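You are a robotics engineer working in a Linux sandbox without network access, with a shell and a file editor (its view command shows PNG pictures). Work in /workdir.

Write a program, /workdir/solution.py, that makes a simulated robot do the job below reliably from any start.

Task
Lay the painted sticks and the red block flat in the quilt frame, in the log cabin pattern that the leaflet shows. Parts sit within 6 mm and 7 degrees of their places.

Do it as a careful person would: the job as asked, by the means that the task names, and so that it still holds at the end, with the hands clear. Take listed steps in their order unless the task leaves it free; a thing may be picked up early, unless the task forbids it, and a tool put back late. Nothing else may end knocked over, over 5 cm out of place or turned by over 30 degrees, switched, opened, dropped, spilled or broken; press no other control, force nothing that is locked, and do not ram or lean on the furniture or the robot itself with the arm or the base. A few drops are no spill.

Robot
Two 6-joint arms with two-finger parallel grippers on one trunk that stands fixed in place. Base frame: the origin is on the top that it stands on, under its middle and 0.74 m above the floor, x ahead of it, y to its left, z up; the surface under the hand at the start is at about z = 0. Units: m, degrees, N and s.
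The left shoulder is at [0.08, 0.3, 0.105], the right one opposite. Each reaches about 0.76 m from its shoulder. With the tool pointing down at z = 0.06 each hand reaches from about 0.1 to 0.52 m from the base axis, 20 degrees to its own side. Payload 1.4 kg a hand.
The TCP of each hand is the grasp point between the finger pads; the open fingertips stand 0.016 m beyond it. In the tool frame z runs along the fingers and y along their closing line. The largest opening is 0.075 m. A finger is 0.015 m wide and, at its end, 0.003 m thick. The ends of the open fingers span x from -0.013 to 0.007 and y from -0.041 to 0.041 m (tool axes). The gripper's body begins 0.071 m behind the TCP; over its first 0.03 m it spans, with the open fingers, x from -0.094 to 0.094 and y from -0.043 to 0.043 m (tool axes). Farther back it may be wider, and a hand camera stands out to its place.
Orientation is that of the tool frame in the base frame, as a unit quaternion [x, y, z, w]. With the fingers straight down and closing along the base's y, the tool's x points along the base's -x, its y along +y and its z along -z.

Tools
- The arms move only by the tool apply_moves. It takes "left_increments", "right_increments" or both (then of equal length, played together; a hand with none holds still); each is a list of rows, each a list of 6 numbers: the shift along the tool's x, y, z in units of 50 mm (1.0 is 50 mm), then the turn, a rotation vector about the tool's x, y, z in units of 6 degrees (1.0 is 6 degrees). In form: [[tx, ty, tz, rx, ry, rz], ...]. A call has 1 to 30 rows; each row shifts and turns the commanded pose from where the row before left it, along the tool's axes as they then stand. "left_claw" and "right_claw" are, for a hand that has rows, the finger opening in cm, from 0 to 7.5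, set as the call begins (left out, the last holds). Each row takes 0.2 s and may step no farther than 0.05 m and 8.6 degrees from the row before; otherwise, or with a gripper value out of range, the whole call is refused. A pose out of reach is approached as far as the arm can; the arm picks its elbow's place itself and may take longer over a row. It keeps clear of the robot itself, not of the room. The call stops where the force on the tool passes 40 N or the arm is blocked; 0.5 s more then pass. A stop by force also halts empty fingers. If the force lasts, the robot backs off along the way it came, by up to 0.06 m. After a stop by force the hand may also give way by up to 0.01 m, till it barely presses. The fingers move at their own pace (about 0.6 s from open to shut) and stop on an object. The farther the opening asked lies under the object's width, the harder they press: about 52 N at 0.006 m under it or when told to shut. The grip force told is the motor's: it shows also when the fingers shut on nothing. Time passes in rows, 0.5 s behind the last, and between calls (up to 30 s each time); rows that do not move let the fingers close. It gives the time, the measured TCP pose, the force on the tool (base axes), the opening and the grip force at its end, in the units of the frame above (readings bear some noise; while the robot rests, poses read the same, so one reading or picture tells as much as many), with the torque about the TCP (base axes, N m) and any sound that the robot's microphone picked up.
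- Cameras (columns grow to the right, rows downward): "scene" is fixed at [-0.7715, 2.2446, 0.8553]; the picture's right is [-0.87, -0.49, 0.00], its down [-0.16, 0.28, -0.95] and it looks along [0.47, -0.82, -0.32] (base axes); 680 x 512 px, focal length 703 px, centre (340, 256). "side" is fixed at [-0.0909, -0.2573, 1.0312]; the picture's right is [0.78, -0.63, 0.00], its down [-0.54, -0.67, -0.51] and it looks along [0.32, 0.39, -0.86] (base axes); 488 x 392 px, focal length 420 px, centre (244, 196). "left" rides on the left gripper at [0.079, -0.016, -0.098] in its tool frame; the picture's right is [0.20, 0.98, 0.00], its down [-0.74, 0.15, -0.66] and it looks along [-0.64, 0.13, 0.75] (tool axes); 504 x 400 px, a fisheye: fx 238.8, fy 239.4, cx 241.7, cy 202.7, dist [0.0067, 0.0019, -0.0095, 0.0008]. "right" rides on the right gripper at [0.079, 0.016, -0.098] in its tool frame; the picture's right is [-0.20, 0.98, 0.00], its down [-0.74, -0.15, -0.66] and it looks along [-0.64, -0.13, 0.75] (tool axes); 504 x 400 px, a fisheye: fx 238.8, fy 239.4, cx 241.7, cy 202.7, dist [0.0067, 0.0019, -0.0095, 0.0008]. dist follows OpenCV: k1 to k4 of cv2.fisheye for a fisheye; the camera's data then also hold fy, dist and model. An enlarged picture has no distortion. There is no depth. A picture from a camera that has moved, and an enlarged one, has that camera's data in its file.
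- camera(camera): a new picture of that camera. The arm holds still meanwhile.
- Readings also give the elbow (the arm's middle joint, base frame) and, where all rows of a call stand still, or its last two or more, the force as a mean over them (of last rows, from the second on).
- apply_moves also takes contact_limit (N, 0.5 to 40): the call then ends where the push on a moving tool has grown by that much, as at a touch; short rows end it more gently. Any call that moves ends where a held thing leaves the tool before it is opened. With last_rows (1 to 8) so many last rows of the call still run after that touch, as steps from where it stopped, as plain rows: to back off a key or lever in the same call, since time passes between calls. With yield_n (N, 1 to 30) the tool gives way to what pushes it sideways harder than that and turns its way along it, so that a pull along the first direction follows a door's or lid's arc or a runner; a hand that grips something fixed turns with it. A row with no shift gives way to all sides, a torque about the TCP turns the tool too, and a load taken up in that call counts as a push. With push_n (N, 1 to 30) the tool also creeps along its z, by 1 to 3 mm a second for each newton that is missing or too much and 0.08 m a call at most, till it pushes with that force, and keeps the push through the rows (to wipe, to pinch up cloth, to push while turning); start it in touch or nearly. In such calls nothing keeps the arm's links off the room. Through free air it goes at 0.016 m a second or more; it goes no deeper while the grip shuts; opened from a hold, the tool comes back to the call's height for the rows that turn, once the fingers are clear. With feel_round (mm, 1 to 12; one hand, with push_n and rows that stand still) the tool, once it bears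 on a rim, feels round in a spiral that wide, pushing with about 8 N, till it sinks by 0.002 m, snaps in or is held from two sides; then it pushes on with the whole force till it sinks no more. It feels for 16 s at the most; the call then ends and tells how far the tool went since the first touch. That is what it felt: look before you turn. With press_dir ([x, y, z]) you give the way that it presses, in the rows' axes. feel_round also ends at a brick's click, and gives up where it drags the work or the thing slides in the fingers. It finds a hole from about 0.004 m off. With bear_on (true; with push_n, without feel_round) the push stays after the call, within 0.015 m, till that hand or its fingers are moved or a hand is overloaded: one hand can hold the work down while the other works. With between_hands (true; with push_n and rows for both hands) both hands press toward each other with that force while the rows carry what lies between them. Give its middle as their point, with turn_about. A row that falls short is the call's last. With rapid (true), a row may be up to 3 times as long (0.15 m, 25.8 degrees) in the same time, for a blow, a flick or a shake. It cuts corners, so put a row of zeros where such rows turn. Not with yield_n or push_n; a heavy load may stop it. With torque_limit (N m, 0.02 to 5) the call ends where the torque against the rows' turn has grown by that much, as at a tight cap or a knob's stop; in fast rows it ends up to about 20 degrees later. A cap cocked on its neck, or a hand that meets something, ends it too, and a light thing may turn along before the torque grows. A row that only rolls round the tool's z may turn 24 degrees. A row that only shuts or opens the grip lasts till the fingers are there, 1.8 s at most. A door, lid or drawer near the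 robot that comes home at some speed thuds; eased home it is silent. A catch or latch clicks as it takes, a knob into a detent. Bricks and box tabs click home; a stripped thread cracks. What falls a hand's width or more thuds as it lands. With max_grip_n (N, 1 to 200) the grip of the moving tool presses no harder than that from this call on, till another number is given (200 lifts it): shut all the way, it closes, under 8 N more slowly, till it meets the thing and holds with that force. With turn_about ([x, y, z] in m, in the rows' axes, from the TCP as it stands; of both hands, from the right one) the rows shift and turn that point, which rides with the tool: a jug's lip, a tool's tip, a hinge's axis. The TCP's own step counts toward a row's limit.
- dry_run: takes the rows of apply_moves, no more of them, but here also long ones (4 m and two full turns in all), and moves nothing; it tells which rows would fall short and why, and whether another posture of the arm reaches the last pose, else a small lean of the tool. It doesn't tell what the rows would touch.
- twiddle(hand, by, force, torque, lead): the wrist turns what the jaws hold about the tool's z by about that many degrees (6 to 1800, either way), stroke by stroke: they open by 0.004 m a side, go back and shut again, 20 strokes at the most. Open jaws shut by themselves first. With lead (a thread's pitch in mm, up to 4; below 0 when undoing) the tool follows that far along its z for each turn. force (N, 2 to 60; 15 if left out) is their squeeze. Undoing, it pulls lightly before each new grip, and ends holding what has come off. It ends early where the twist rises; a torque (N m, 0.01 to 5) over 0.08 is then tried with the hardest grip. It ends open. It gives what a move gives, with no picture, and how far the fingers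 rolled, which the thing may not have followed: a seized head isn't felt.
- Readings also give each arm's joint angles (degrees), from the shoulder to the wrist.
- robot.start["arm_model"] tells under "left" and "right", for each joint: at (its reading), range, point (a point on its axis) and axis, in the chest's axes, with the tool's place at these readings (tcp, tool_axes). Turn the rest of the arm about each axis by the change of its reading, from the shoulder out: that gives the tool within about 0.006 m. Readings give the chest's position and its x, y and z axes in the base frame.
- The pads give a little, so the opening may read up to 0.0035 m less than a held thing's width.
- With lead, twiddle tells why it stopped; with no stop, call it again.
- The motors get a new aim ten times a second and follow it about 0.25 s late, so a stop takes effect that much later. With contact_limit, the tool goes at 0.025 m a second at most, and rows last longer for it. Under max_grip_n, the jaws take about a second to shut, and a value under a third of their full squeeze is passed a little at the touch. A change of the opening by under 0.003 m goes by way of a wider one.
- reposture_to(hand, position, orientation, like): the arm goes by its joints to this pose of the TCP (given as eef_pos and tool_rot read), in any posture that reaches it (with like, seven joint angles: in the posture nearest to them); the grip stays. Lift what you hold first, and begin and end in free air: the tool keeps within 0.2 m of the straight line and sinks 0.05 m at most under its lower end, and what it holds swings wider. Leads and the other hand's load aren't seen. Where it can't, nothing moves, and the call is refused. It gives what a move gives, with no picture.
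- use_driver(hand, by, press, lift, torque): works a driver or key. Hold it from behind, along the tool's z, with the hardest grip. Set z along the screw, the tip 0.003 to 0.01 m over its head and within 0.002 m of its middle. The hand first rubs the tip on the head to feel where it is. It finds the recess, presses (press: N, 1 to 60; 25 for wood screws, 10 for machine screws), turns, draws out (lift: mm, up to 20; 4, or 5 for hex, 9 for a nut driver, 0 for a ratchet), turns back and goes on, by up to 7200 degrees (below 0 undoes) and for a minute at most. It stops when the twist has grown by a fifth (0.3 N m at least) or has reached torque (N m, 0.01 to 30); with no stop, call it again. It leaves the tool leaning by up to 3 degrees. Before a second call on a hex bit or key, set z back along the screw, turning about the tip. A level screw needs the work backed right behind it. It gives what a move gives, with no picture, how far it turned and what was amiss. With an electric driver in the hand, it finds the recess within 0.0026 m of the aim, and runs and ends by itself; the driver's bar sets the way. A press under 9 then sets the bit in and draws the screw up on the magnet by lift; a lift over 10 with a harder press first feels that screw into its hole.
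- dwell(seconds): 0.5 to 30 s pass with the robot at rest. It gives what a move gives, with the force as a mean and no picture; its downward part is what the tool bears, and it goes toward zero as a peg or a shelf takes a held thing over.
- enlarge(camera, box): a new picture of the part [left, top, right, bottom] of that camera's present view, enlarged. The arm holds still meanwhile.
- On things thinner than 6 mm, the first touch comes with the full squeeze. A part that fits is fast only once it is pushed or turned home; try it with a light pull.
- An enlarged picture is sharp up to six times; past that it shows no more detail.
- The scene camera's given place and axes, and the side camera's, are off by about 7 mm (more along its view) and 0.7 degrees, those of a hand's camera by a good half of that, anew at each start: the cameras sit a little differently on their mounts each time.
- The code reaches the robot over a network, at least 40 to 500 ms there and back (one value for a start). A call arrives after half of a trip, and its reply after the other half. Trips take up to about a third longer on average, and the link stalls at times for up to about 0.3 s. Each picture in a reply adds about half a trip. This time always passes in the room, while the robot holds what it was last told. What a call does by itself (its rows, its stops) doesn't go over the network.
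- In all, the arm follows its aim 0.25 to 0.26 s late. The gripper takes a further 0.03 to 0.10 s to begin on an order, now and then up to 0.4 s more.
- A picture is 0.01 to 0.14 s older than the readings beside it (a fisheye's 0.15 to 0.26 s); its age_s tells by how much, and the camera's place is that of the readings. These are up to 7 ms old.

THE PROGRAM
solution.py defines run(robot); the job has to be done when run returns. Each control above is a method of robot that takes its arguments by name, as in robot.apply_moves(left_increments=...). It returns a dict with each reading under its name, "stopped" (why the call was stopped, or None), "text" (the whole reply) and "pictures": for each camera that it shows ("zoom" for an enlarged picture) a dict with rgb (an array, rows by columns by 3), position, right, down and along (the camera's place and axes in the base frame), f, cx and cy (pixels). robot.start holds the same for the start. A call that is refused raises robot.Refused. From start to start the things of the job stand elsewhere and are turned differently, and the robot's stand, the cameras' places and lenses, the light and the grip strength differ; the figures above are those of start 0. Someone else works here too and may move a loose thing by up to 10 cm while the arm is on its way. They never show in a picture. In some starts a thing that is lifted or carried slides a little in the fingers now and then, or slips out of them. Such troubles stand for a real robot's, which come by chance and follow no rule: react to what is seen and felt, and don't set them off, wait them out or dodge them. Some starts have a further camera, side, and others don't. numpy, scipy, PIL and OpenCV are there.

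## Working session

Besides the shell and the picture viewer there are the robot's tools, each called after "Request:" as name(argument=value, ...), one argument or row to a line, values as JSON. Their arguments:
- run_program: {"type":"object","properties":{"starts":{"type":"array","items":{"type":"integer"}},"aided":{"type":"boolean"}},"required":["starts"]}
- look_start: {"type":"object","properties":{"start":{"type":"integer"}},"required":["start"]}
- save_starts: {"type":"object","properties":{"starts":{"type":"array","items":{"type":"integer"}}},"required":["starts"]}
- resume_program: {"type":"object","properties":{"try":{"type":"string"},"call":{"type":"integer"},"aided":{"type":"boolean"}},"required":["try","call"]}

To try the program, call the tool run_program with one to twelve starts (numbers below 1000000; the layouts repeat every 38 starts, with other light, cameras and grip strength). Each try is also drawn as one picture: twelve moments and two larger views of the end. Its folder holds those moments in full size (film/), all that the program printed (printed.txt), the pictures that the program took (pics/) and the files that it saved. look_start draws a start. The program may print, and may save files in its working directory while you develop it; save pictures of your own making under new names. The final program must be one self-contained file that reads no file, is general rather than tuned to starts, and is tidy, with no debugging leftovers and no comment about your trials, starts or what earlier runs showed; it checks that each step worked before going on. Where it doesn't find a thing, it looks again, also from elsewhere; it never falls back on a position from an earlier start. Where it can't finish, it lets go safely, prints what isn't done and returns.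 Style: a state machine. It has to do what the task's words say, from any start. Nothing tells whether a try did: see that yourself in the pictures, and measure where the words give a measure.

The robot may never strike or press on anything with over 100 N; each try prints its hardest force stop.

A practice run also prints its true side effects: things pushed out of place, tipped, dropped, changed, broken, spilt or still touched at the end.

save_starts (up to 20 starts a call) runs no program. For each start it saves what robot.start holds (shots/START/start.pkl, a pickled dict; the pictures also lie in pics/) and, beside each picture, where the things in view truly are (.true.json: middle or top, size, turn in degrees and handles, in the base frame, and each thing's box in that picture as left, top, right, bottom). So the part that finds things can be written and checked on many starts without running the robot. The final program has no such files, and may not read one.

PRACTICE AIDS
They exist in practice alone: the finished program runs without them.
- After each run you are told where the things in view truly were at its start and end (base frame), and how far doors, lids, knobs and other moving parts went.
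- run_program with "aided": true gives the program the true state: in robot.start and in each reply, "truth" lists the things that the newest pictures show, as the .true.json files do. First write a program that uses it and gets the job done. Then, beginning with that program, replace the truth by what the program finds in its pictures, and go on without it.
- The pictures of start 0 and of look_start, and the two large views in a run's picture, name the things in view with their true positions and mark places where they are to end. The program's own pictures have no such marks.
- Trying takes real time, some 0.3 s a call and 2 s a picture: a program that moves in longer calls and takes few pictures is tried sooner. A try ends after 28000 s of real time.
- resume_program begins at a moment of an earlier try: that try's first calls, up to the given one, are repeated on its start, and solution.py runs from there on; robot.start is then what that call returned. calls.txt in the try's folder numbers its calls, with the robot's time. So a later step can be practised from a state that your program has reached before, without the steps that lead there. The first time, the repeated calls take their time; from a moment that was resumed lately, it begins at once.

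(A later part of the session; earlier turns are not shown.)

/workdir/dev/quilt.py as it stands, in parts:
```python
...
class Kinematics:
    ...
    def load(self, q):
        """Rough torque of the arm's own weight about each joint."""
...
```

```bash
cd /workdir; cat src/p90_job.py
```

```text
# --------------------------------------------------------------------------- the job

def likeness_of(postures, posture, scale):
    """How much alike the views from these postures are to that from one of them, from 0 to 1."""
    return np.exp(-(((postures - posture) / (scale * DEG * np.array([40, 40, 50, 40, 25, 70]))) ** 2).sum(1))


class Job:
    """The state machine: each state is a method that gives the next state, or None at the end."""

    ROUNDS_PER_PART = 16
    MOST_TROUBLES = 60

    def __init__(self, robot):
        self.robot = robot
        self.arms = [Arm(robot, hand) for hand in ("left", "right")]
        self.world = World(self.arms)
        self.scout, self.planner = Scout(self.world), Planner(self.world, self.use)
        self.arm, self.part, self.pick = None, None, None
        self.shots, self.frame_sightings, self.charted = [], [], False
        self.rounds, self.tries, self.pushes, self.troubles = 0, 0, 0, 0

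    def run(self, state):
        while state:
            try:
                state = state()
            except (Trouble, self.robot.Refused) as trouble:
                print(f"{self.part.name if self.part else 'survey'}: {trouble}")
                self.troubles += 1
                state = self.recover if self.troubles < self.MOST_TROUBLES else self.finish if state != self.finish else None

    # ----- moving and looking

    def travel(self, arm, goal, opening=None):
        arm.follow(self.world.route(arm, goal, max(arm.opening, opening or 0.0)), opening)
        arm.resync()

    def park(self, arm):
        """Fold the arm away, as far to its own side as there is room."""
        if arm.rest is arm.readings and self.shots:
            return
        outward = np.sign(arm.kinematics.base[1])
        goals = np.array([arm.tucked(np.r_[outward * azimuth * DEG, np.zeros(5)]) for azimuth in (40, 20, 0)])
        free = self.world.clearance(arm, goals, OPEN) > 22 * MM
        self.travel(arm, goals[free.argmax() if free.any() else -1])
        arm.rest = arm.readings

    def use(self, arm):
        if self.arm not in (None, arm):
            self.park(self.arm)
        self.arm = arm

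    def look(self):
        shot = self.arm.look(self.world.robot_solids(self.arm))
        return shot, shot.picture()

    def looks_at(self, points, tool, count):
        """Look at these points from good places above a tool pose, a different one each time."""
        arm = self.arm
        postures, strays = self.planner.nearby(arm, tool)
        quality = self.scout.view_quality(arm, postures, points, arm.opening if arm.held else OPEN)
        costs = 12 * (quality == 0).mean(1) - 5 * quality.mean(1) + 0.3 * strays
        for _ in range(count):
            best, = self.planner.ranked(costs, 1)[0]
            costs += 3 * likeness_of(postures, postures[best], 0.35)
            with contextlib.suppress(NoWay):
                self.travel(arm, postures[best], None if arm.held else OPEN)
            yield self.look()

    def tour(self, arm, points, needs, count, decay=0.3):
        """Take pictures from ever new postures, each showing most of what still needs seeing."""
        self.use(arm)
        postures = self.planner.outlooks(arm)
        quality = self.scout.view_quality(arm, postures, points, arm.opening if arm.held else OPEN)
        novelty = np.ones(len(postures))
        for _ in range(count):
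            way = np.abs(postures - arm.readings).max(1)
            best = np.argmax(quality @ needs * novelty / (4 + way))
            novelty *= 1 - likeness_of(postures, postures[best], 1.0)
            with contextlib.suppress(NoWay):
                self.travel(arm, postures[best], None if arm.held else OPEN)
                needs *= decay ** (1.5 * quality[best])
            yield self.look()

    def table_points(self):
        x, y = grid(np.arange(0.02, 0.72, 0.04), np.arange(-1, 1, 0.04))
        points = np.c_[x, y, np.full(len(x), 0.4)]
        return points[self.world.borders(points) > -0.3] * (1, 1, 0)

    def frame_points(self):
        return carry(self.world.frame.pose, self.world.frame.outlines[0].points[::4])

    # ----- states: getting to know the table and the arms

    def begin(self):
        for arm in self.arms:
            arm.anchor()
            self.park(arm)
        return self.survey

    def survey(self):
        """Look round the table, and find the frame roughly."""
        points = self.table_points()
        needs = np.ones(len(points))
        for arm in self.arms:
            self.shots += [shot for shot, _ in self.tour(arm, points, needs, 6)]
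        sightings = [each for shot in self.shots if (each := self.scout.sight_frame(shot, shot.picture(), True))]
        if not sightings:
            raise Trouble("the frame is not to be seen")
        self.scout.place_frame(max(sightings, key=lambda each: each.merit).pose)
        return self.calibrate

    def calibrate(self):
        """See the frame from many postures, and work out each arm's errors from that."""
        points, models = self.frame_points(), [arm.model for arm in self.arms]
        for arm in self.arms[::-1]:
            self.shots += [shot for shot, _ in self.tour(arm, points, np.ones(len(points)), 7, decay=1)]
            arm.model.find_fingertips([shot for shot in self.shots if shot.model is arm.model])
        for rough in (True, False):
            self.frame_sightings = [each for shot in self.shots
                                    if (each := self.scout.sight_frame(shot, shot.picture(), rough))]
            if any(sum(each.shot.model is model for each in self.frame_sightings) < 3 for model in models):
                raise Trouble("the frame shows in too few pictures")
            calibrate(models, self.frame_sightings)
        self.world.frame_home = None
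        self.scout.place_frame(self.frame_sightings[-1].pose)
        return self.chart

    def chart(self):
        """Find the leaflet, the trays and the parts, and refine the calibration on the parts."""
        world, scout = self.world, self.scout
        self.find_furniture()
        points = self.table_points()
        needs = np.ones(len(points))
        for shot in self.shots:
            arm = next(arm for arm in self.arms if arm.model is shot.model)
            needs *= 0.3 ** scout.view_quality(arm, shot.readings[None], points, OPEN)[0]
        for arm in self.arms:
            self.shots += [shot for shot, _ in self.tour(arm, points, needs, 4)]
        self.find_furniture()
        for shot in self.shots:
            for sighting in scout.sight_parts(shot, shot.picture(), world.parts):
                sighting.thing.sightings.append(sighting)
        landmarks = [each for part in world.parts for each in scout.believe(part) if each.range < 0.4]
        calibrate([arm.model for arm in self.arms], self.frame_sightings + landmarks)
        for part in world.parts:
            scout.believe(part)
        scout.place_frame(self.frame_sightings[-1].pose)
        world.trays = find_trays(self.shots)
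        self.charted = True
        return self.choose

    def find_furniture(self):
        self.world.leaflet, self.world.trays = find_leaflet(self.shots), find_trays(self.shots)

    # ----- states: one part after the other

    def choose(self):
        """Decide what the next part in the leaflet's order needs."""
        world = self.world
        if not world.loose():
            return self.finish
        part = world.loose()[0]
        if part is not self.part:
            self.part, self.rounds, self.pushes = part, 0, 0
            self.planner.whim, self.planner.failures = 0, []
        self.rounds += 1
        if self.rounds > self.ROUNDS_PER_PART:
            return self.finish
        if part.pose is None:
            return self.search
        return self.check if world.in_lane(part, part.pose) else self.plan

    def plan(self):
        """Find a way to take the part."""
        part, self.pushes = self.part, 0
        self.pick = self.planner.direct_pick(part) or self.planner.relay_pick(part)
        return self.approach if self.pick else self.drag

    def search(self):
        """Look for the part all over the table."""
        points = self.table_points()
        needs = np.ones(len(points))
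        for arm in sorted(self.arms, key=lambda arm: arm is not self.arm):
            for shot, picture in self.tour(arm, points, needs, 8):
                if self.part in self.scout.scan(shot, picture):
                    return self.choose
        raise Trouble("it is not to be seen")

    def confirm(self, tool):
        """Look at the part from above a tool pose; tells whether it lies about where it was thought."""
        part, was = self.part, self.part.pose
        corners = carry(was, box_corners(part.half + 8 * MM))
        if not any(part in self.scout.scan(shot, picture) or self.scout.track_part(shot, picture, part, was)
                   for shot, picture in self.looks_at(np.vstack([corners, carry(was, spine(part, 4))]), tool, 2)):
            self.scout.doubt(part)
            return False
        part.pose = part.pose @ turn(2, wrap(yaw_of(inv(was) @ part.pose), part.period) - yaw_of(inv(was) @ part.pose))
        return np.abs(carry(part.pose, spine(part)) - carry(was, spine(part))).max() < 12 * MM

    def approach(self):
        """Make sure of where the part lies, and that the fingers have room beside it."""
        part, pick = self.part, self.pick
        self.use(pick.arm)
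        if not self.confirm(part.pose @ pick.grasp):
            return self.choose
        (cost,), (pick.opening,) = self.planner.pick_costs(pick.arm, part, (part.pose @ pick.grasp)[None])
        return self.grasp if cost < 16 else self.choose

    def grasp(self):
        """Come down on the part, shut the fingers and lift it."""
        arm, part = self.arm, self.part
        goal = part.pose @ self.pick.grasp
        self.travel(arm, arm.raised(arm.model.readings_for(goal), HOVER), self.pick.opening)
        arm.settle(shift(z=15 * MM) @ goal)
        if arm.settle(goal, 3 * MM, 0.04)[2] > 4 * MM:
            raise Trouble("the fingers came down on something")
        arm.set_fingers(SHUT)
        if not -4 * MM < arm.opening - 2 * part.half[1] < 1.3 * MM:
            raise Trouble(f"the fingers shut to {arm.opening / MM:.0f} mm, which is not its width")
        arm.held, arm.hold, part.sightings = part, squared(part, inv(arm.tool) @ part.pose), []
        self.tries = 0
        arm.follow(arm.raised(arm.readings, HOVER + 6 * MM), speed=0.06)
        if not self.scout.track_hold(arm, self.look()[1]):
            print(f"{part.name}: it does not show clearly in the fingers")
        return self.bring if self.pick.direct else self.put_down

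    def put_down(self):
        """Lay the held part on a free spot, to take it anew from there."""
        arm, part = self.arm, self.part
        spot = self.planner.spot(arm, part, inv(arm.hold))
        if spot is None:
            raise Trouble("there is no free spot for it")
        self.travel(arm, arm.model.readings_for(shift(z=HOVER) @ spot @ inv(arm.hold)))
        self.scout.track_hold(arm, self.look()[1])
        if arm.go(shift(z=0.5 * MM) @ spot @ inv(arm.hold))[2] > 6 * MM:
            raise Trouble("it came down on something")
        self.let_go()
        part.pose = flat_pose(*part.pose[:2, 3], yaw_of(part.pose), spot[2, 3])
        return self.choose

    def let_go(self):
        arm = self.arm
        part, arm.held = arm.held, None
        part.pose = arm.tool @ arm.hold
        arm.set_fingers(2 * part.half[1] + RELEASE)
        arm.go(shift(z=HOVER) @ arm.tool)

    def bring(self):
        """Carry the part over the frame, and see where that stands now."""
        arm, part = self.arm, self.part
        way = self.planner.way_in(arm, part, inv(arm.hold))
        if way is None:
            return self.put_down
        tool = way.stages(self.world.frame.pose)[1] @ inv(arm.hold)
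        if any(self.scout.track_frame(*view) for view in self.looks_at(self.frame_points(), tool, 2)):
            return self.insert
        return self.find_frame

    def find_frame(self):
        """Look for the frame round its last place."""
        x, y = grid(*[np.linspace(-0.2, 0.2, 9)] * 2)
        points = carry(self.world.frame.pose, np.c_[x, y, 0 * x])
        for shot, picture in self.tour(self.arm, points, np.ones(len(points)), 5, decay=0.7):
            if self.scout.track_frame(shot, picture):
                return self.bring if self.arm.held else self.choose
        raise Trouble("the frame is not to be seen")

    def insert(self):
        """Work the part in between its neighbours, and let it go when it is down."""
        arm, part, world, scout = self.arm, self.part, self.world, self.scout
        way = self.planner.way_in(arm, part, inv(arm.hold))
        if way is None:
            return self.put_down
        hover = way.stages(world.frame.pose)[0] @ inv(arm.hold)
        self.travel(arm, arm.model.readings_for(hover))
        shot, picture = self.look()
        scout.track_hold(arm, picture)
        if not scout.track_frame(shot, picture):
            raise Trouble("the frame does not show below it")
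        frame = world.frame.pose
        tools = way.stages(frame) @ inv(arm.hold)
        if np.linalg.norm(tools[0, :3, 3] - hover[:3, 3]) > 12 * MM:
            return self.bring
        goal = way.heights(frame, tools[1] @ arm.hold)[0]
        arm.settle(shift(z=way.ledges[0] + 4 * MM - goal) @ tools[1])
        arm.settle(tools[1], 3 * MM, 0.02)
        if way.heights(frame, arm.tool @ arm.hold)[0] > (goal + 2 * way.ledges[0]) / 3:
            raise Trouble("its first end did not dip in")
        # Stay pressed to the wall while the other end dips, then ease off, or friction holds the part up.
        lead = (frame @ part.slot)[:3, :2] * way.lead
        reach = np.abs(way.lead) * 4.5 * MM
        arm.go(shift(*lead @ reach) @ tools[2], speed=0.012)
        wall = reach + lead.T @ arm.go(shift(*lead @ reach) @ tools[3], speed=0.012)
        arm.go(shift(*lead @ (wall - 0.5 * MM)) @ tools[4], speed=0.015)
        scout.track_hold(arm, self.look()[1])
        if np.any(way.heights(frame, arm.tool @ arm.hold) > (way.ledges + way.release_height) / 2 + 1.5 * MM):
            raise Trouble("it did not go down")
        self.let_go()
        part.pose = frame @ part.slot @ shift(y=way.gap)
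        self.pushes = 0
        return self.press if part.is_block else self.check

    def check(self):
        """See how the part lies in the frame."""
        part, world, scout = self.part, self.world, self.scout
        expected = inv(world.frame.pose) @ part.pose
        points = np.vstack([carry(part.pose, box_corners(part.half + 8 * MM)), self.frame_points()[::4]])
        arm, tool = self.planner.over(part.pose, self.arm)
        self.use(arm)
        framed = False
        for shot, picture in self.looks_at(points, tool, 3):
            if scout.track_frame(shot, picture):
                framed = True
                if scout.track_part(shot, picture, part, world.frame.pose @ expected) or part in scout.scan(shot, picture):
                    break
        else:
            part.pose, part.sightings = None, []
            if not framed:
                return self.find_frame
            raise Trouble("it does not show in the frame")
        part.sightings = []
        _, gap, height, roll, pitch, yaw = world.offset(part, part.pose)
        if not world.in_lane(part, part.pose) or self.pushes > 4:
            return self.plan
        if height + abs(pitch) * part.half[0] + abs(roll) * part.half[1] > 4 * MM:
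            return self.press if self.pushes < 2 else self.plan
        if gap + abs(yaw) * part.half[0] > (2 + self.pushes) * MM and not part.is_block:
            return self.push
        world.set_laid(world.laid + [part])
        return self.choose

    def press(self):
        """Press the part down with the shut fingers, where it stands highest."""
        part = self.part
        self.pushes += 1
        points = carry(part.pose, spine(part, 3) * 0.7 + (0, 0, part.half[2]))
        top = points[1] if part.is_block else points[points[:, 2].argmax()]
        tips = flat_pose(*top[:2], yaw_of(part.pose), FRAME_FLOOR + SECTION + 4 * MM)
        arm, (_, end) = self.planner.shove(part, shift(z=HOVER) @ tips, tips, np.arange(4) * np.pi / 2)
        self.use(arm)
        self.travel(arm, arm.model.readings_for(shift(z=HOVER) @ end), SHUT)
        arm.go(shift(z=-10 * MM) @ end, speed=0.02)
        arm.go(shift(z=HOVER) @ end)
        part.pose = flat_pose(*part.pose[:2, 3], yaw_of(part.pose), part.slot[2, 3])
        return self.check

    def push(self):
        """Push the stick sideways against its wall with the shut fingers."""
        part, world = self.part, self.world
        self.pushes += 1
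        slot, gap = world.frame.pose @ part.slot, world.offset(part, part.pose)[1]
        touch = part.half[1] + 4.2 * MM
        arm, (start, end) = self.planner.shove(part, slot @ shift(y=touch + gap + 5 * MM), slot @ shift(y=touch),
                                               (0, np.pi), DEG * np.array([-15, 0, 15]))
        self.use(arm)
        self.travel(arm, arm.model.readings_for(shift(z=HOVER) @ start), SHUT)
        if arm.settle(start, 3 * MM, 0.05)[2] > 4.5 * MM:
            raise Trouble("the fingers came down on something")
        outward = -slot[:3, 1]
        arm.go(shift(*(3.5 * MM * outward)) @ end, speed=0.015)
        back = shift(*(-3 * MM * outward)) @ end
        arm.go([back, shift(z=HOVER) @ back])
        part.pose = slot
        return self.check

    def drag(self):
        """Draw a part that no hand can grasp where it lies to a place where one can."""
        part = self.part
        arm, tools = self.planner.tug(part)
        self.use(arm)
        if not self.confirm(tools[0]):
            return self.choose
        arm, tools = self.planner.tug(part)
        self.use(arm)
        self.travel(arm, arm.raised(arm.model.readings_for(tools[0]), HOVER), SHUT)
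        arm.go(tools[0], speed=0.03)
        arm.go(tools[1:], speed=0.04)
        arm.follow(arm.raised(arm.readings, HOVER + 6 * MM), speed=0.06)
        start, end = carry(tools[[0, -1]], [(0, 0, TIP)])[:, 0]
        part.pose, part.sightings = shift(*(end - start)) @ part.pose, []
        self.confirm(tools[-1])
        return self.choose

    # ----- states: troubles and the end

    def recover(self):
        """Lift the hand clear, and go on from what it then holds."""
        arm = self.arm
        self.planner.whim += 1
        if arm:
            self.planner.failures.append((arm, arm.tool))
            if arm.held and arm.opening < 2 * arm.held.half[1] - 6 * MM:
                arm.held.pose, arm.held = None, None
            if not arm.held and 6 * MM < arm.opening < 50 * MM:
                arm.set_fingers(arm.opening + 4 * MM)
            if arm.tool[2, 3] < 0.06:
                arm.follow(arm.raised(arm.readings, HOVER), speed=0.06)
            arm.anchor()
        if not self.charted:
            return self.survey
        if arm.held:
            self.rounds, self.tries = self.rounds + 1, self.tries + 1
            self.scout.track_hold(arm, self.look()[1])
            if self.rounds <= self.ROUNDS_PER_PART:
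                return self.bring if self.tries % 3 else self.put_down
            return self.finish
        return self.choose

    def finish(self):
        """Clear the hands away and tell what is left undone."""
        if self.arm and self.arm.held:
            self.put_down()
        if self.arm:
            self.park(self.arm)
        left = [part.name for part in self.world.loose()]
        print("Not laid: " + ", ".join(left) if left else "All parts lie in the frame.")


def run(robot):
    job = Job(robot)
    job.run(job.begin)
```

```bash
cd /workdir; cat dev/devkit.py dev/sol_dev.py dev/sub.py dev/ofs.py dev/sum.py dev/lg.sh; ls dev; nproc; free -g; df -h /workdir | tail -1
```

```text
"""dev wrapper: logs states, calls, fits; pickles the job for resuming."""
import os,sys,time,pickle,json,traceback
os.environ['OMP_NUM_THREADS']=os.environ['OPENBLAS_NUM_THREADS']='1'
import numpy as np,cv2
cv2.setNumThreads(1)
import quilt as Q
from quilt import *
np.set_printoptions(precision=1,suppress=True,linewidth=200)
U=np.r_[[1e3]*3,[1/DEG]*3]
class G: calls=0;clock=0;f=None;looks=0;truth={};job=None;dir='.'
def log(*a):
    if G.f: print(*a,file=G.f,flush=True)
class Rob:
    def __init__(s,r): s.r=r;s.start=r.start;s.Refused=r.Refused
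    def __getattr__(s,n):
        def f(**k):
            r=getattr(s.r,n)(**k);G.calls+=1;G.clock=r.get('clock',G.clock)
            if r.get('truth'): G.truth={t['name']:t for t in r['truth']}
            if r.get('stopped'): log('   STOP',G.calls,r['stopped'])
            if n=='dry_run' and 'would fall' in r['text']: log('   dry',r['text'][:150].replace('\n',' '))
            t=r.get('text','')
            for line in t.split('\n'):
                if 'out of reach' in line and n!='dry_run': log('   SHORT',G.calls,line[line.index(':')+1:][:150],'q',r.get(line.split()[0]+'_joint angles'))
                if 'sound' in line or 'heard' in line or 'thud' in line: log('   SOUND',G.calls,line[:150])
            G.last=r
            return r
        return f
RGB={}
class P(pickle.Pickler):
    def persistent_id(s,o):
        if isinstance(o,Rob): return ('robot',)
        if isinstance(o,np.ndarray) and o.nbytes>150000:
            if id(o) not in RGB:
                f=os.path.abspath(f'st/a{len(RGB)}.npy');np.save(f,o);RGB[id(o)]=(f,o)
            return ('npy',RGB[id(o)][0])
def load(f,robot=None):
    C={}
    class UP(pickle.Unpickler):
        def persistent_load(s,p):
            if p[0]=='robot': return robot
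            if p[1] not in C:
                C[p[1]]=np.load(p[1]) if p[0]=='npy' else cv2.imread(p[1])[...,::-1].copy();RGB[id(C[p[1]])]=(p[1],C[p[1]])
            return C[p[1]]
    return UP(open(f,'rb')).load()
def hook(cls,name,after):
    f=getattr(cls,name)
    def g(*a,**k):
        r=f(*a,**k);after(r,*a,**k);return r
    setattr(cls,name,g)
def install():
    def fit(r,pic,thing,guess,spread,reach,solids=()):
        if getattr(pic,'n',None) is None: return
        pic.fits.append((thing.name,np.vstack([pic.project(carry(r.pose,o.points)) for o in thing.outlines]).astype(np.float32),r.good() or len(r.visible)>4 and r.firm(.45)))
        pickle.dump(pic.fits,open(f'st/l{pic.n}.fit','wb'))
        if sys._getframe(2).f_code.co_name.startswith('track'):
            log('     fit',sys._getframe(2).f_code.co_name[6:],thing.name[:12],'d',to_vector(inv(guess)@r.pose)*U,*(('vis',r.visible,'sup',r.support) if len(r.visible)==4 else ('%.1f/%.1f'%(r.support.sum(),r.visible.sum()),'%.2f'%r.least_share,'firm' if r.firm(.45) else 'WEAK')),'str %.1f'%r.strain)
    hook(Picture,'fit',fit)
    def look(r,job):
        r[1].n=G.calls;r[1].fits=[];cv2.imwrite(f'st/l{G.calls}.png',r[0].rgb[...,::-1]);s=r[0]
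        pickle.dump(dict(hand=job.arm.hand,readings=s.readings,trend=s.trend,opening=s.opening,screens=s.screens,truth=G.truth),open(f'st/l{G.calls}.shot','wb'))
        log('   look',G.calls,job.arm.hand,'tcp',job.arm.tool[:3,3]*1e3)
    hook(Job,'look',look)
    hook(Arm,'go',lambda r,arm,*a,**k:log('   go',G.calls,sys._getframe(2).f_code.co_name,'miss',r*1e3,'F',G.last.get(arm.hand+'_wrist_force')))
    def sent(r,arm,*a,**k):
        d=(arm.aim-arm.readings)/DEG
        if abs(d).max()>2.5 or abs(d-np.clip(d,*(arm.lag(arm.readings)/DEG))).max()>.9 and arm.tool[2,3]>.045: log('   DEV',G.calls,d,'q',arm.readings/DEG)
    hook(Arm,'send',sent)
    def record(name):
        f=getattr(Arm,name)
        def g(arm,*a,**k):
            b=(arm.readings,arm.aim);c=G.clock
            try: return f(arm,*a,**k)
            finally:
                with open('moves.pkl','ab') as o: pickle.dump(dict(n=G.calls,kind=name,hand=arm.hand,q0=b[0],a0=b[1],aims=a[0] if a else None,q=arm.readings,a=arm.aim,held=bool(arm.held),z=arm.tool[2,3],load=arm.kinematics.load(arm.readings),dt=G.clock-c,F=G.last.get(arm.hand+'_wrist_force'),who=[x.name for x in traceback.extract_stack()[-6:-1]]),o)
        setattr(Arm,name,g)
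    record('send');record('anchor')
    hook(Arm,'set_fingers',lambda r,arm,o:log('   fingers',G.calls,'%.1f -> %.1f'%(o*1e3,arm.opening*1e3)))
    hook(Arm,'anchor',lambda r,arm:log('   anchor',G.calls,sys._getframe(2).f_code.co_name))
    hook(World,'offset',lambda r,w,p,q:log('   offset',r*U) if sys._getframe(2).f_code.co_name=='check' else 0)
    hook(Way,'heights',lambda r,*a:log('   heights',r*1e3,a[0].ledges*1e3))
    hook(Planner,'way_in',lambda r,*a:log('   way',r and (r.lead,r.gap,round(r.flip/DEG))) if sys._getframe(2).f_code.co_name=='insert' else 0)
STATES='plan locate nudge begin survey calibrate chart choose search approach grasp put_down bring find_frame insert check push press drag recover inspect finish'.split()
def describe(job,n):
    p=job.part;x=''
    if n in('approach','drag') and p.pose is not None:
        x=f'at {p.pose[:3,3]*1e3} yaw {yaw_of(p.pose)/DEG:.0f}'
        if n=='approach': k=job.pick;x+=f' {k.arm.hand} {"direct" if k.direct else "RELAY"} grasp {to_vector(k.grasp)[:3]*1e3} z {k.grasp[:3,2].round(2).tolist()} open {k.opening*1e3:.0f}'
    return (p.name if p else '')+' '+x
def report(job):
    T=G.truth
    if 'quilt frame' not in T: return
    f=T['quilt frame'];y=yaw_of(job.world.frame.pose);F=flat_pose(*f['centre'][:2],y+wrap(f['yaw']*DEG-y,np.pi/2));out=[]
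    for p in job.world.parts:
        if p.name in T:
            t=T[p.name];o=inv(F@p.slot)@flat_pose(*t['centre'][:2],t['yaw']*DEG,t['centre'][2]);out.append((np.linalg.norm(o[:3,3])*1e3,abs(wrap(yaw_of(o),p.period))/DEG,t['tilt']))
    log('TRUTH n',len(out),'worst mm/deg/tilt',np.max(out,0))
def main(robot,resume=None,after=None,until=None):
    os.makedirs('st',exist_ok=True);G.f=open('log.txt','w');robot=Rob(robot);install()
    if resume:
        G.calls,first,job=load(resume,robot)
    else: job,first=Job(robot),'begin'
    G.job=job
    for n in STATES:
        if hasattr(Job,n):
            def mk(n,f):
                def g(self):
                    if until and until(self,n): return None
                    log(f'{G.calls} t={G.clock:.0f} cpu={time.process_time():.0f} {n.upper()}',describe(self,n))
                    if self.charted or n in('chart','calibrate'): P(open(f'st/s{G.calls}_{n}.pkl','wb')).dump((G.calls,n,self))
                    try: r=f(self)
                    except (Trouble,robot.Refused) as e: log('   TROUBLE',e);raise
                    if n=='chart':
                        w=self.world;log('   leaflet',w.leaflet and w.leaflet.pose[:2,3]*1e3,'trays',[(t.pose[:2,3]*1e3,(t.boxes[0][1][1]*1e3).round(),(t.boxes[1][1][1]*1e3).round()) for t in w.trays],'frame',w.frame.pose[:2,3]*1e3,[sum(e.shot.model is a.model for e in self.frame_sightings) for a in self.arms])
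                        log('   seen',{p.name[0]+p.paint[:3]:(len(self.scout.believe(p)),len(p.sightings)) for p in w.parts})
                    return r
                g.__name__=n;return g
            setattr(Job,n,mk(n,getattr(Job,n)))
    try:
        if after: after(job,robot)
        else: job.run(getattr(job,first))
    except Exception: log(traceback.format_exc());raise
    finally:
        log('END',G.calls,G.clock,'laid',len(job.world.laid),'troubles',job.troubles)
    if robot.start.get('truth'): robot.camera(camera='scene');report(job)
import sys
sys.path.insert(0,'/workdir/dev')
import devkit
def run(robot):
    devkit.main(robot,until=lambda job,n:job.troubles>8 or job.rounds>9)
def sub(f,a,b,n=1):
    f='/workdir/'+(f if '/' in f else next('src/'+x for x in __import__('os').listdir('/workdir/src') if x.startswith('p'+f)))
    s=open(f).read();assert s.count(a)>=1,(f,a);open(f,'w').write(s.replace(a,b) if n==0 else s.replace(a,b,n))
def between(f,a,b,new):
    f='/workdir/'+(f if '/' in f else next('src/'+x for x in __import__('os').listdir('/workdir/src') if x.startswith('p'+f)))
    s=open(f).read();i=s.index(a);j=s.index(b,i+1) if b else len(s);open(f,'w').write(s[:i]+new+s[j:])
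from lib import *
import devkit,quilt,os
def job_at(run,n):
    devkit.RGB.clear()
    d=glob.glob(f'/workdir/runs/{run}*')[0]+'/st/'
    f=max((f for f in glob.glob(d+'s*.pkl') if int(f.split('/s')[-1].split('_')[0])<=n),key=os.path.getmtime)
    return devkit.load(f)[2],d
def shot_at(job,d,n):
    s=pickle.load(open(d+f'l{n}.shot','rb'));rgb=cv2.imread(d+f'l{n}.png')[...,::-1].copy()
    arm=next(a for a in job.arms if a.hand==s['hand']);arm.readings,arm.trend,arm.opening=s['readings'],s['trend'],s['opening']
    sh=Shot(arm.model,rgb,s['readings'],s['trend'],s['opening'],s['screens']);sh.truth=s['truth'];return arm,sh,sh.picture()
import sys,glob,re
for d in sorted(glob.glob('/workdir/runs/'+sys.argv[1]+'*'),key=lambda d:int(d.split('start')[-1])):
    L=open(d+'/log.txt').read().split('\n');print('==',d.split('/')[-1]);seq=[];cur=None
    ab=dict(SEARCH='S',APPROACH='a',GRASP='g',PUT_DOWN='D',BRING='b',FIND_FRAME='F',INSERT='i',CHECK='c',PUSH='p',PRESS='P',DRAG='G',RECOVER='R',INSPECT='I',SURVEY='V',CALIBRATE='K',CHART='H',NUDGE='N',LOCATE='L')
    for l in L:
        m=re.match(r'(\d+) t=(\d+) cpu=(\d+) ([A-Z_]+) ?(\w+)? ?(\w+)?',l)
        if m:
            n=m[5] and m[5][0]+m[6][:3]
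            if m[4]!='CHOOSE' and n!=cur: cur=n;seq.append(f' {n}@{m[1]}:')
            seq.append(ab.get(m[4],''))
        elif 'TROUBLE' in l: seq.append('['+l.split('TROUBLE ')[1][-28:]+']')
        elif 'SHORT' in l: seq.append('<'+l.split('SHORT ')[1][:110]+'>' if len(sys.argv)>2 else '<s>')
        elif 'SOUND' in l: seq.append('<snd>')
        elif l.startswith(('END','TRUTH','Traceback')): seq.append('\n'+l)
    print(''.join(seq))
#!/bin/bash
# lg.sh RUN from to
awk -v a=$2 -v b=$3 '/^[0-9]+ t=/{n=$1} n>=a&&n<=b' /workdir/runs/$1*/log.txt | grep -v "CHOOSE" | sed 's/ cpu=[0-9]*//; s/np.float64//g; s/  */ /g; s/ stick//; s/quilt frame //' | cut -c1-${4:-170}
__pycache__
build.sh
cal.pkl
cal_true.pkl
cal_true2.pkl
cam.py
cams.pkl
devkit.py
dist.py
fit0.py
kin.py
lag.pkl
lay.pkl
lg.sh
lib.py
mont.py
mv.py
obs.pkl
ofs.py
probe_control.py
quilt.py
show.py
sol_dev.py
sub.py
sum.py
summ.py
t1.py
t10.py
t11.py
t12.py
t13.py
t14.py
t15.py
t16.py
t17.py
t18.py
t19.py
t2.py
t20.py
t21.py
t22.py
t23.py
t24.py
t25.py
t26.py
t27.py
t28.py
t29.py
t3.py
t30.py
t31.py
t32.py
t33.py
t34.py
t35.py
t36.py
t37.py
t38.py
t39.py
t4.py
t40.py
t41.py
t42.py
t43.py
t44.py
t45.py
t46.py
t47.py
t48.py
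t5.py
t6.py
t7.py
t8.py
t9.py
2
               total        used        free      shared  buff/cache   available
Mem:               3           0           3           0           0           3
Swap:              0           0           0
/dev/vda        252G  7.3G   74G   9% /
```

```bash
cd /workdir; cat dev/lib.py; echo ------; cat dev/show.py; echo ------; cat dev/t26.py; echo ------; cat dev/t45.py; echo -----; cat dev/t48.py; ls runs | tail -30
```

```text
import pickle,time,sys,json,glob
from quilt import *
np.set_printoptions(precision=2,suppress=True,linewidth=180)
U=np.r_[[1e3]*3,[1/DEG]*3]
def ld(s): return pickle.load(open(f'/workdir/runs/008_start{s}/log.pkl','rb'))
def shots_of(D,hands=('left','right')):
    M={h:ArmModel(D['start'],h) for h in hands};S=[]
    for l in D['log']:
        if 'pic' in l and l['h'] in hands:
            m=M[l['h']];s=Shot(m,l['pic']['rgb'],m.kinematics.read(l['r'],l['h']),np.sign(l['qs'][-1]-l['qs'][-2]),l['r'][l['h']+'_finger_gap'],[]);s.l=l;S.append(s)
    return M,S
def errs(m):
    e=m.errors;return ' '.join(str(x) for x in (e[:6]/DEG,e[6:12]*U,e[13:17]/DEG,e[18:24]/DEG,e[24:]*[1e3,1e3,1e3,1/DEG,1/DEG]))
def draw(I,pic,thing,pose,col=(255,0,0),k=1):
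    for o in thing.outlines:
        for u in pic.project(carry(pose,o.points)): 
            if np.isfinite(u).all(): cv2.circle(I,tuple(int(round(x)) for x in ((u+.5)*k-.5)*16),8,col,-1,cv2.LINE_AA,4)
def save(ims,cols,f='/workdir/v/a.png',scale=1):
    ims=list(ims)
    while len(ims)%cols: ims.append(np.zeros_like(ims[0]))
    M=np.vstack([np.hstack(ims[i:i+cols]) for i in range(0,len(ims),cols)])
    if scale!=1: M=cv2.resize(M,None,fx=scale,fy=scale,interpolation=cv2.INTER_AREA)
    cv2.imwrite(f,M[...,::-1])
------
import sys,pickle,glob,cv2,numpy as np
# show.py scale RUN N N RUN N ...
k=float(sys.argv[1]);ims=[]
for n in sys.argv[2:]:
    if '_' in n: d=glob.glob('/workdir/runs/'+n.replace('_','_start'))[0];tag=n;continue
    I=cv2.resize(cv2.imread(f'{d}/st/l{n}.png'),None,fx=k,fy=k,interpolation=cv2.INTER_CUBIC if k>1 else cv2.INTER_AREA)
    try: F=pickle.load(open(f'{d}/st/l{n}.fit','rb'))
    except Exception: F=[]
    for name,px,ok in F:
        if 'frame' in name: px=px[:144:2]
        for u in px[::2]:
            if np.isfinite(u).all() and abs(u).max()<2000: cv2.circle(I,tuple(int(round(x)) for x in ((u+.5)*k-.5)*16),8,(0,255,0) if ok else (0,0,255),-1,cv2.LINE_AA,4)
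    cv2.putText(I,tag+' '+n,(5,18),0,.55,(0,255,255),2);ims.append(I)
c=max(1,int(1550//ims[0].shape[1]));c=min(c,len(ims))
while len(ims)%c: ims.append(0*ims[0])
cv2.imwrite('/workdir/v/a.png',np.vstack([np.hstack(ims[i:i+c]) for i in range(0,len(ims),c)]))
------
from lib import *
import collections
L=pickle.load(open('lay.pkl','rb'))
class R:
    def __init__(s,n): s.start=pickle.load(open(f'../shots/{n}/start.pkl','rb'))
Arm.allows=lambda s,w:True
def setup(s):
    r=R(s);arms=[Arm(r,h) for h in('left','right')]
    for a in arms: a.model.errors[:]=0;a.readings=a.tucked(a.readings);a.readings[0]=0
    w=World(arms);T=L[s];f=T['quilt frame'];w.frame.pose=w.frame_home=flat_pose(*f['centre'][:2],wrap(f['yaw']*DEG,np.pi/2))
    ys=[t['centre'][1] for n,t in T.items() if t['centre'][2]>.012];y0=f['centre'][1]
    w.trays=[make_tray(flat_pose(.351,y0+d,0),np.array([.158,.1395])) for d in(-.29,.29)];w.leaflet=make_leaflet(flat_pose(.54,y0,0))
    for p in w.parts:
        if p.name in T: p.pose=flat_pose(*T[p.name]['centre'][:2],T[p.name]['yaw']*DEG,T[p.name]['centre'][2])
    return w
if __name__=='__main__':
  for s in [int(x) for x in sys.argv[1:]]:
    w=setup(s);P=Planner(w,lambda arm:None);out=[];t0=time.time()
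    for p in w.parts:
        cl=lambda a:setattr(a,'link_solids',lambda q:[])
        for a in w.arms: cl(a)
        if p.pose is None:
            hb,bc=grasps(p,True);c=min((P.slot_costs(a,p,hb).min(0)+bc).min() for a in w.arms);out.append('%.0f'%c)
        else:
            r=min(np.linalg.norm(p.pose[:2,3]-a.kinematics.base) for a in w.arms);k=P.direct_pick(p)
            if k: out.append('.')
            else:
                k=P.relay_pick(p)
                if k:
                    p.pose=P.spot(k.arm,p,k.grasp);out.append(k.arm.hand[0]+('%.0f'%(r*100))+('' if P.direct_pick(p) else '?'))
                else: out.append('X%s%.0f'%(p.name[0]+p.paint[:3],r*100))
        w.set_laid(w.laid+[p])
    print(s,'%.0fs'%(time.time()-t0),' '.join(out),flush=True)
------
from ofs import *
np.set_printoptions(precision=2)
job,d=job_at('020_start38',1102);w=job.world;P=job.planner;p=job.part;arm=job.arms[0]
print('leaflet',w.leaflet.pose[:3,3]*1e3,yaw_of(w.leaflet.pose)/DEG,p.pose[:3,3]*1e3,yaw_of(p.pose)/DEG,'frame',w.frame.pose[:3,3]*1e3)
x,y=p.pose[:2,3]-arm.kinematics.base;rg=np.random.default_rng(0)
def test(name,tips,op,n=60000):
    tilts,rolls,pitches=(rg.uniform((-20,-112,20),(60,112,75),(n,3))*DEG).T
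    T=shift(*tips)@turn(2,np.arctan2(y,x))@turn(1,-pitches)@DOWN@turn(0,tilts)@turn(2,rolls)@shift(0,0,-TIP)
    q=arm.model.readings_for(T);ok=arm.kinematics.room(q)>0
    if op: ok&=abs(T[:,2,1])<.2
    g=np.concatenate([w.clearance(arm,c,op,p) for c in np.array_split(q[ok],30)]);i=g.argmax();t=T[ok][i]
    print(name,'best gap %.1f'%(g[i]*1e3),np.r_[tilts[ok][i],rolls[ok][i],pitches[ok][i]]/DEG,(g>0.0007).sum(),'closing dir %.0f'%(np.arctan2(t[1,1],t[0,1])/DEG),'dz',t[2,1].round(2))
c=p.pose[:3,3]*(1,1,0)
for off in (-8,0,8):
    for op in (.05,.06): test(f'pinch {off} {op}',c+(off*MM,0,.011),op)
for a in range(0,360,45): test(f'hook {a}',c+(.03*np.cos(a*DEG),.03*np.sin(a*DEG),.009),0)
-----
from ofs import *
import re
np.set_printoptions(precision=1)
for D in sorted(glob.glob('../runs/020_*')):
    run=D.split('/')[-1];job,d=job_at(run,10**5);L=open(D+'/log.txt').read().split('\n');rows=[];cur=None
    off=None
    for i,l in enumerate(L):
        m=re.match(r'\d+ t=\d+ cpu=\d+ (\w+) (\w+ \w+)',l)
        if m:
            state=m[1];part=next((p for p in job.world.parts if p.name.startswith(m[2])),None)
            if state=='GRASP': cur=[];rows.append((part.name,cur))
        if l.strip().startswith('look') and state in('GRASP','BRING','INSERT','PUT_DOWN'):
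            n=int(l.split()[1]);s=pickle.load(open(d+f'l{n}.shot','rb'));t=s['truth'].get(part.name);arm=next(a for a in job.arms if a.hand==s['hand'])
            if off is None and 'quilt frame' in s['truth']: off=np.r_[job.world.frame.pose[:2,3]-s['truth']['quilt frame']['centre'][:2],0]
            if t and off is not None:
                T=arm.model.tool(s['readings'],s['trend']);cur.append(carry(inv(T),[t['centre']+off])[0]*1e3)
    big=[(n[:12],np.array(c)[:,0]) for n,c in rows if len(c)>1 and np.ptp(np.array(c)[:,0])>4.5]
    print(run,len(rows),'ptp med %.1f'%np.median([np.ptp(np.array(c)[:,0]) for n,c in rows if len(c)>1]),big)
015_start9
016_start13
016_start5
016_start7
016_start9
017_start9
018_start0
018_start12
018_start7
018_start9
019_start39
019_start40
019_start41
019_start43
019_start46
019_start48
019_start51
019_start9
020_start38
020_start39
020_start40
020_start41
020_start42
020_start43
020_start44
020_start46
020_start48
020_start49
020_start51
020_start53
```

View /workdir/start0/pics/000_side.png

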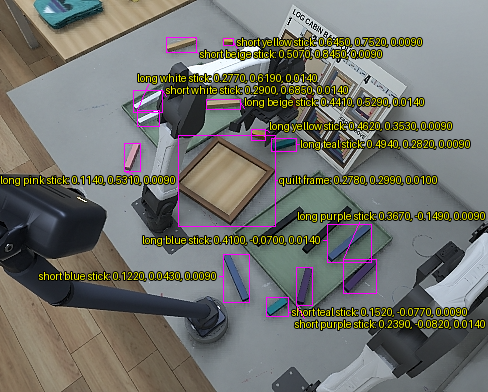

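```bash
cd /workdir; python - <<'E'
import pickle,glob
s=pickle.load(open(sorted(glob.glob('runs/020_start40/st/l*.shot'),key=lambda f:int(f.split('/l')[-1][:-5]))[-1],'rb'))
for n,t in s['truth'].items(): print(n,{k:v for k,v in t.items() if k not in('name','box')})
E
dev/lg.sh 020_start44 880 1010 150 | grep -n "red block" | head -20; grep -n "red block" runs/020_start44/log.txt | head
```

```text
quilt frame {'centre': [0.368, 0.24, 0.01], 'size': [0.213, 0.213, 0.02], 'yaw': 167.0, 'tilt': 0, 'foot_top_z': [0.0, 0.02]}
red block {'centre': [0.369, 0.242, 0.02], 'size': [0.036, 0.036, 0.018], 'yaw': 77.0, 'tilt': 0, 'foot_top_z': [0.011, 0.029]}
short yellow stick {'centre': [0.361, 0.212, 0.02], 'size': [0.036, 0.018, 0.018], 'yaw': -12.0, 'tilt': 0, 'foot_top_z': [0.011, 0.029]}
long yellow stick {'centre': [0.394, 0.226, 0.02], 'size': [0.054, 0.018, 0.018], 'yaw': 76.0, 'tilt': 0, 'foot_top_z': [0.011, 0.029]}
short teal stick {'centre': [0.384, 0.266, 0.02], 'size': [0.054, 0.018, 0.018], 'yaw': 167.0, 'tilt': 0, 'foot_top_z': [0.011, 0.029]}
long teal stick {'centre': [0.341, 0.248, 0.02], 'size': [0.072, 0.018, 0.018], 'yaw': 77.0, 'tilt': 0, 'foot_top_z': [0.011, 0.029]}
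short pink stick {'centre': [0.357, 0.195, 0.02], 'size': [0.072, 0.018, 0.018], 'yaw': 168.0, 'tilt': 0, 'foot_top_z': [0.011, 0.029]}
long pink stick {'centre': [0.411, 0.222, 0.02], 'size': [0.09, 0.018, 0.018], 'yaw': -104.0, 'tilt': 0, 'foot_top_z': [0.011, 0.029]}
short purple stick {'centre': [0.386, 0.283, 0.02], 'size': [0.09, 0.018, 0.018], 'yaw': 167.0, 'tilt': 0, 'foot_top_z': [0.011, 0.029]}
long purple stick {'centre': [0.324, 0.251, 0.02], 'size': [0.108, 0.018, 0.018], 'yaw': -103.0, 'tilt': 0, 'foot_top_z': [0.011, 0.029]}
short beige stick {'centre': [0.355, 0.177, 0.02], 'size': [0.108, 0.018, 0.018], 'yaw': 167.0, 'tilt': 0, 'foot_top_z': [0.011, 0.029]}
long beige stick {'centre': [0.429, 0.217, 0.02], 'size': [0.126, 0.018, 0.018], 'yaw': -103.0, 'tilt': 0, 'foot_top_z': [0.011, 0.029]}
short blue stick {'centre': [0.392, 0.3, 0.02], 'size': [0.126, 0.018, 0.018], 'yaw': 167.0, 'tilt': 0, 'foot_top_z': [0.011, 0.029]}
long blue stick {'centre': [0.306, 0.253, 0.02], 'size': [0.144, 0.018, 0.018], 'yaw': 77.0, 'tilt': 0, 'foot_top_z': [0.011, 0.029]}
short white stick {'centre': [0.351, 0.16, 0.02], 'size': [0.144, 0.018, 0.018], 'yaw': -13.0, 'tilt': 0, 'foot_top_z': [0.011, 0.029]}
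long white stick {'centre': [0.446, 0.214, 0.02], 'size': [0.162, 0.018, 0.018], 'yaw': -103.0, 'tilt': 0, 'foot_top_z': [0.011, 0.029]}
38:914 t=1329 PLAN red block 
39:916 t=1329 APPROACH red block at [314.9 722.9 9. ] yaw 79 left direct grasp [ 0. 8. 17.9] z [-0.0, -0.5, -0.87] open 53
41:920 t=1339 GRASP red block 
49: fit hold red block d [-0.7 0.2 -0.1 0.1 0.1 0.1] vis [0.9 0.2 1. 0.2] sup [0.6 0.1 1. 0.2] str 0.2
50: fit hold red block d [-1.5 0.3 0.3 0. 6.5 0.1] vis [0.9 0.2 1. 0.2] sup [0.4 0.2 1. 0.2] str 1.1
51:930 t=1353 BRING red block 
54:934 t=1358 INSERT red block 
57: fit hold red block d [0.4 0.3 0.3 0.1 0.1 0. ] vis [0.9 0.2 1. 0.2] sup [0.6 0.2 0.9 0.2] str 0.4
58: fit hold red block d [-0.1 0.2 1.2 -0. 2.4 0.3] vis [0.9 0.2 1. 0.2] sup [0.6 0.2 1. 0.2] str 0.6
70: fit hold red block d [-0.4 0. 0.2 0.1 0.1 0.1] vis [1. 0.2 1. 0.2] sup [0.9 0.2 1. 0.2] str 0.3
71: fit hold red block d [-0.7 -0.1 1. 0.1 2.8 0.3] vis [0.9 0.2 1. 0.2] sup [0.9 0.2 1. 0.2] str 0.5
75:948 t=1380 PRESS red block 
79:954 t=1395 CHECK red block 
82: fit part red block d [ 0.6 2.3 0.4 -0. -0.1 -0.5] vis [1. 1. 1. 1.] sup [0. 0.9 1. 0.6] str 0.2
85: fit part red block d [ 0.3 0.8 0.4 0.2 -0. -0.7] vis [1. 1. 1. 1.] sup [0. 1. 0.9 0.2] str 0.2
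88: fit part red block d [ 0.3 1.1 1.2 -0.2 -0.1 -2.3] vis [1. 1. 1. 1.] sup [0. 0.9 0.9 0.4] str 0.6
90:963 t=1405 RECOVER red block 
92:964 t=1406 SEARCH red block 
907:914 t=1329 cpu=129 PLAN red block 
908:916 t=1329 cpu=130 APPROACH red block at [314.9 722.9   9. ] yaw 79 left direct grasp [ 0.   8.  17.9] z [-0.0, -0.5, -0.87] open 53
910:920 t=1339 cpu=130 GRASP red block 
918:     fit hold red block d [-0.7  0.2 -0.1  0.1  0.1  0.1] vis [0.9 0.2 1.  0.2] sup [0.6 0.1 1.  0.2] str 0.2
919:     fit hold red block d [-1.5  0.3  0.3  0.   6.5  0.1] vis [0.9 0.2 1.  0.2] sup [0.4 0.2 1.  0.2] str 1.1
920:930 t=1353 cpu=130 BRING red block 
923:934 t=1358 cpu=132 INSERT red block 
926:     fit hold red block d [0.4 0.3 0.3 0.1 0.1 0. ] vis [0.9 0.2 1.  0.2] sup [0.6 0.2 0.9 0.2] str 0.4
927:     fit hold red block d [-0.1  0.2  1.2 -0.   2.4  0.3] vis [0.9 0.2 1.  0.2] sup [0.6 0.2 1.  0.2] str 0.6
939:     fit hold red block d [-0.4  0.   0.2  0.1  0.1  0.1] vis [1.  0.2 1.  0.2] sup [0.9 0.2 1.  0.2] str 0.3
```

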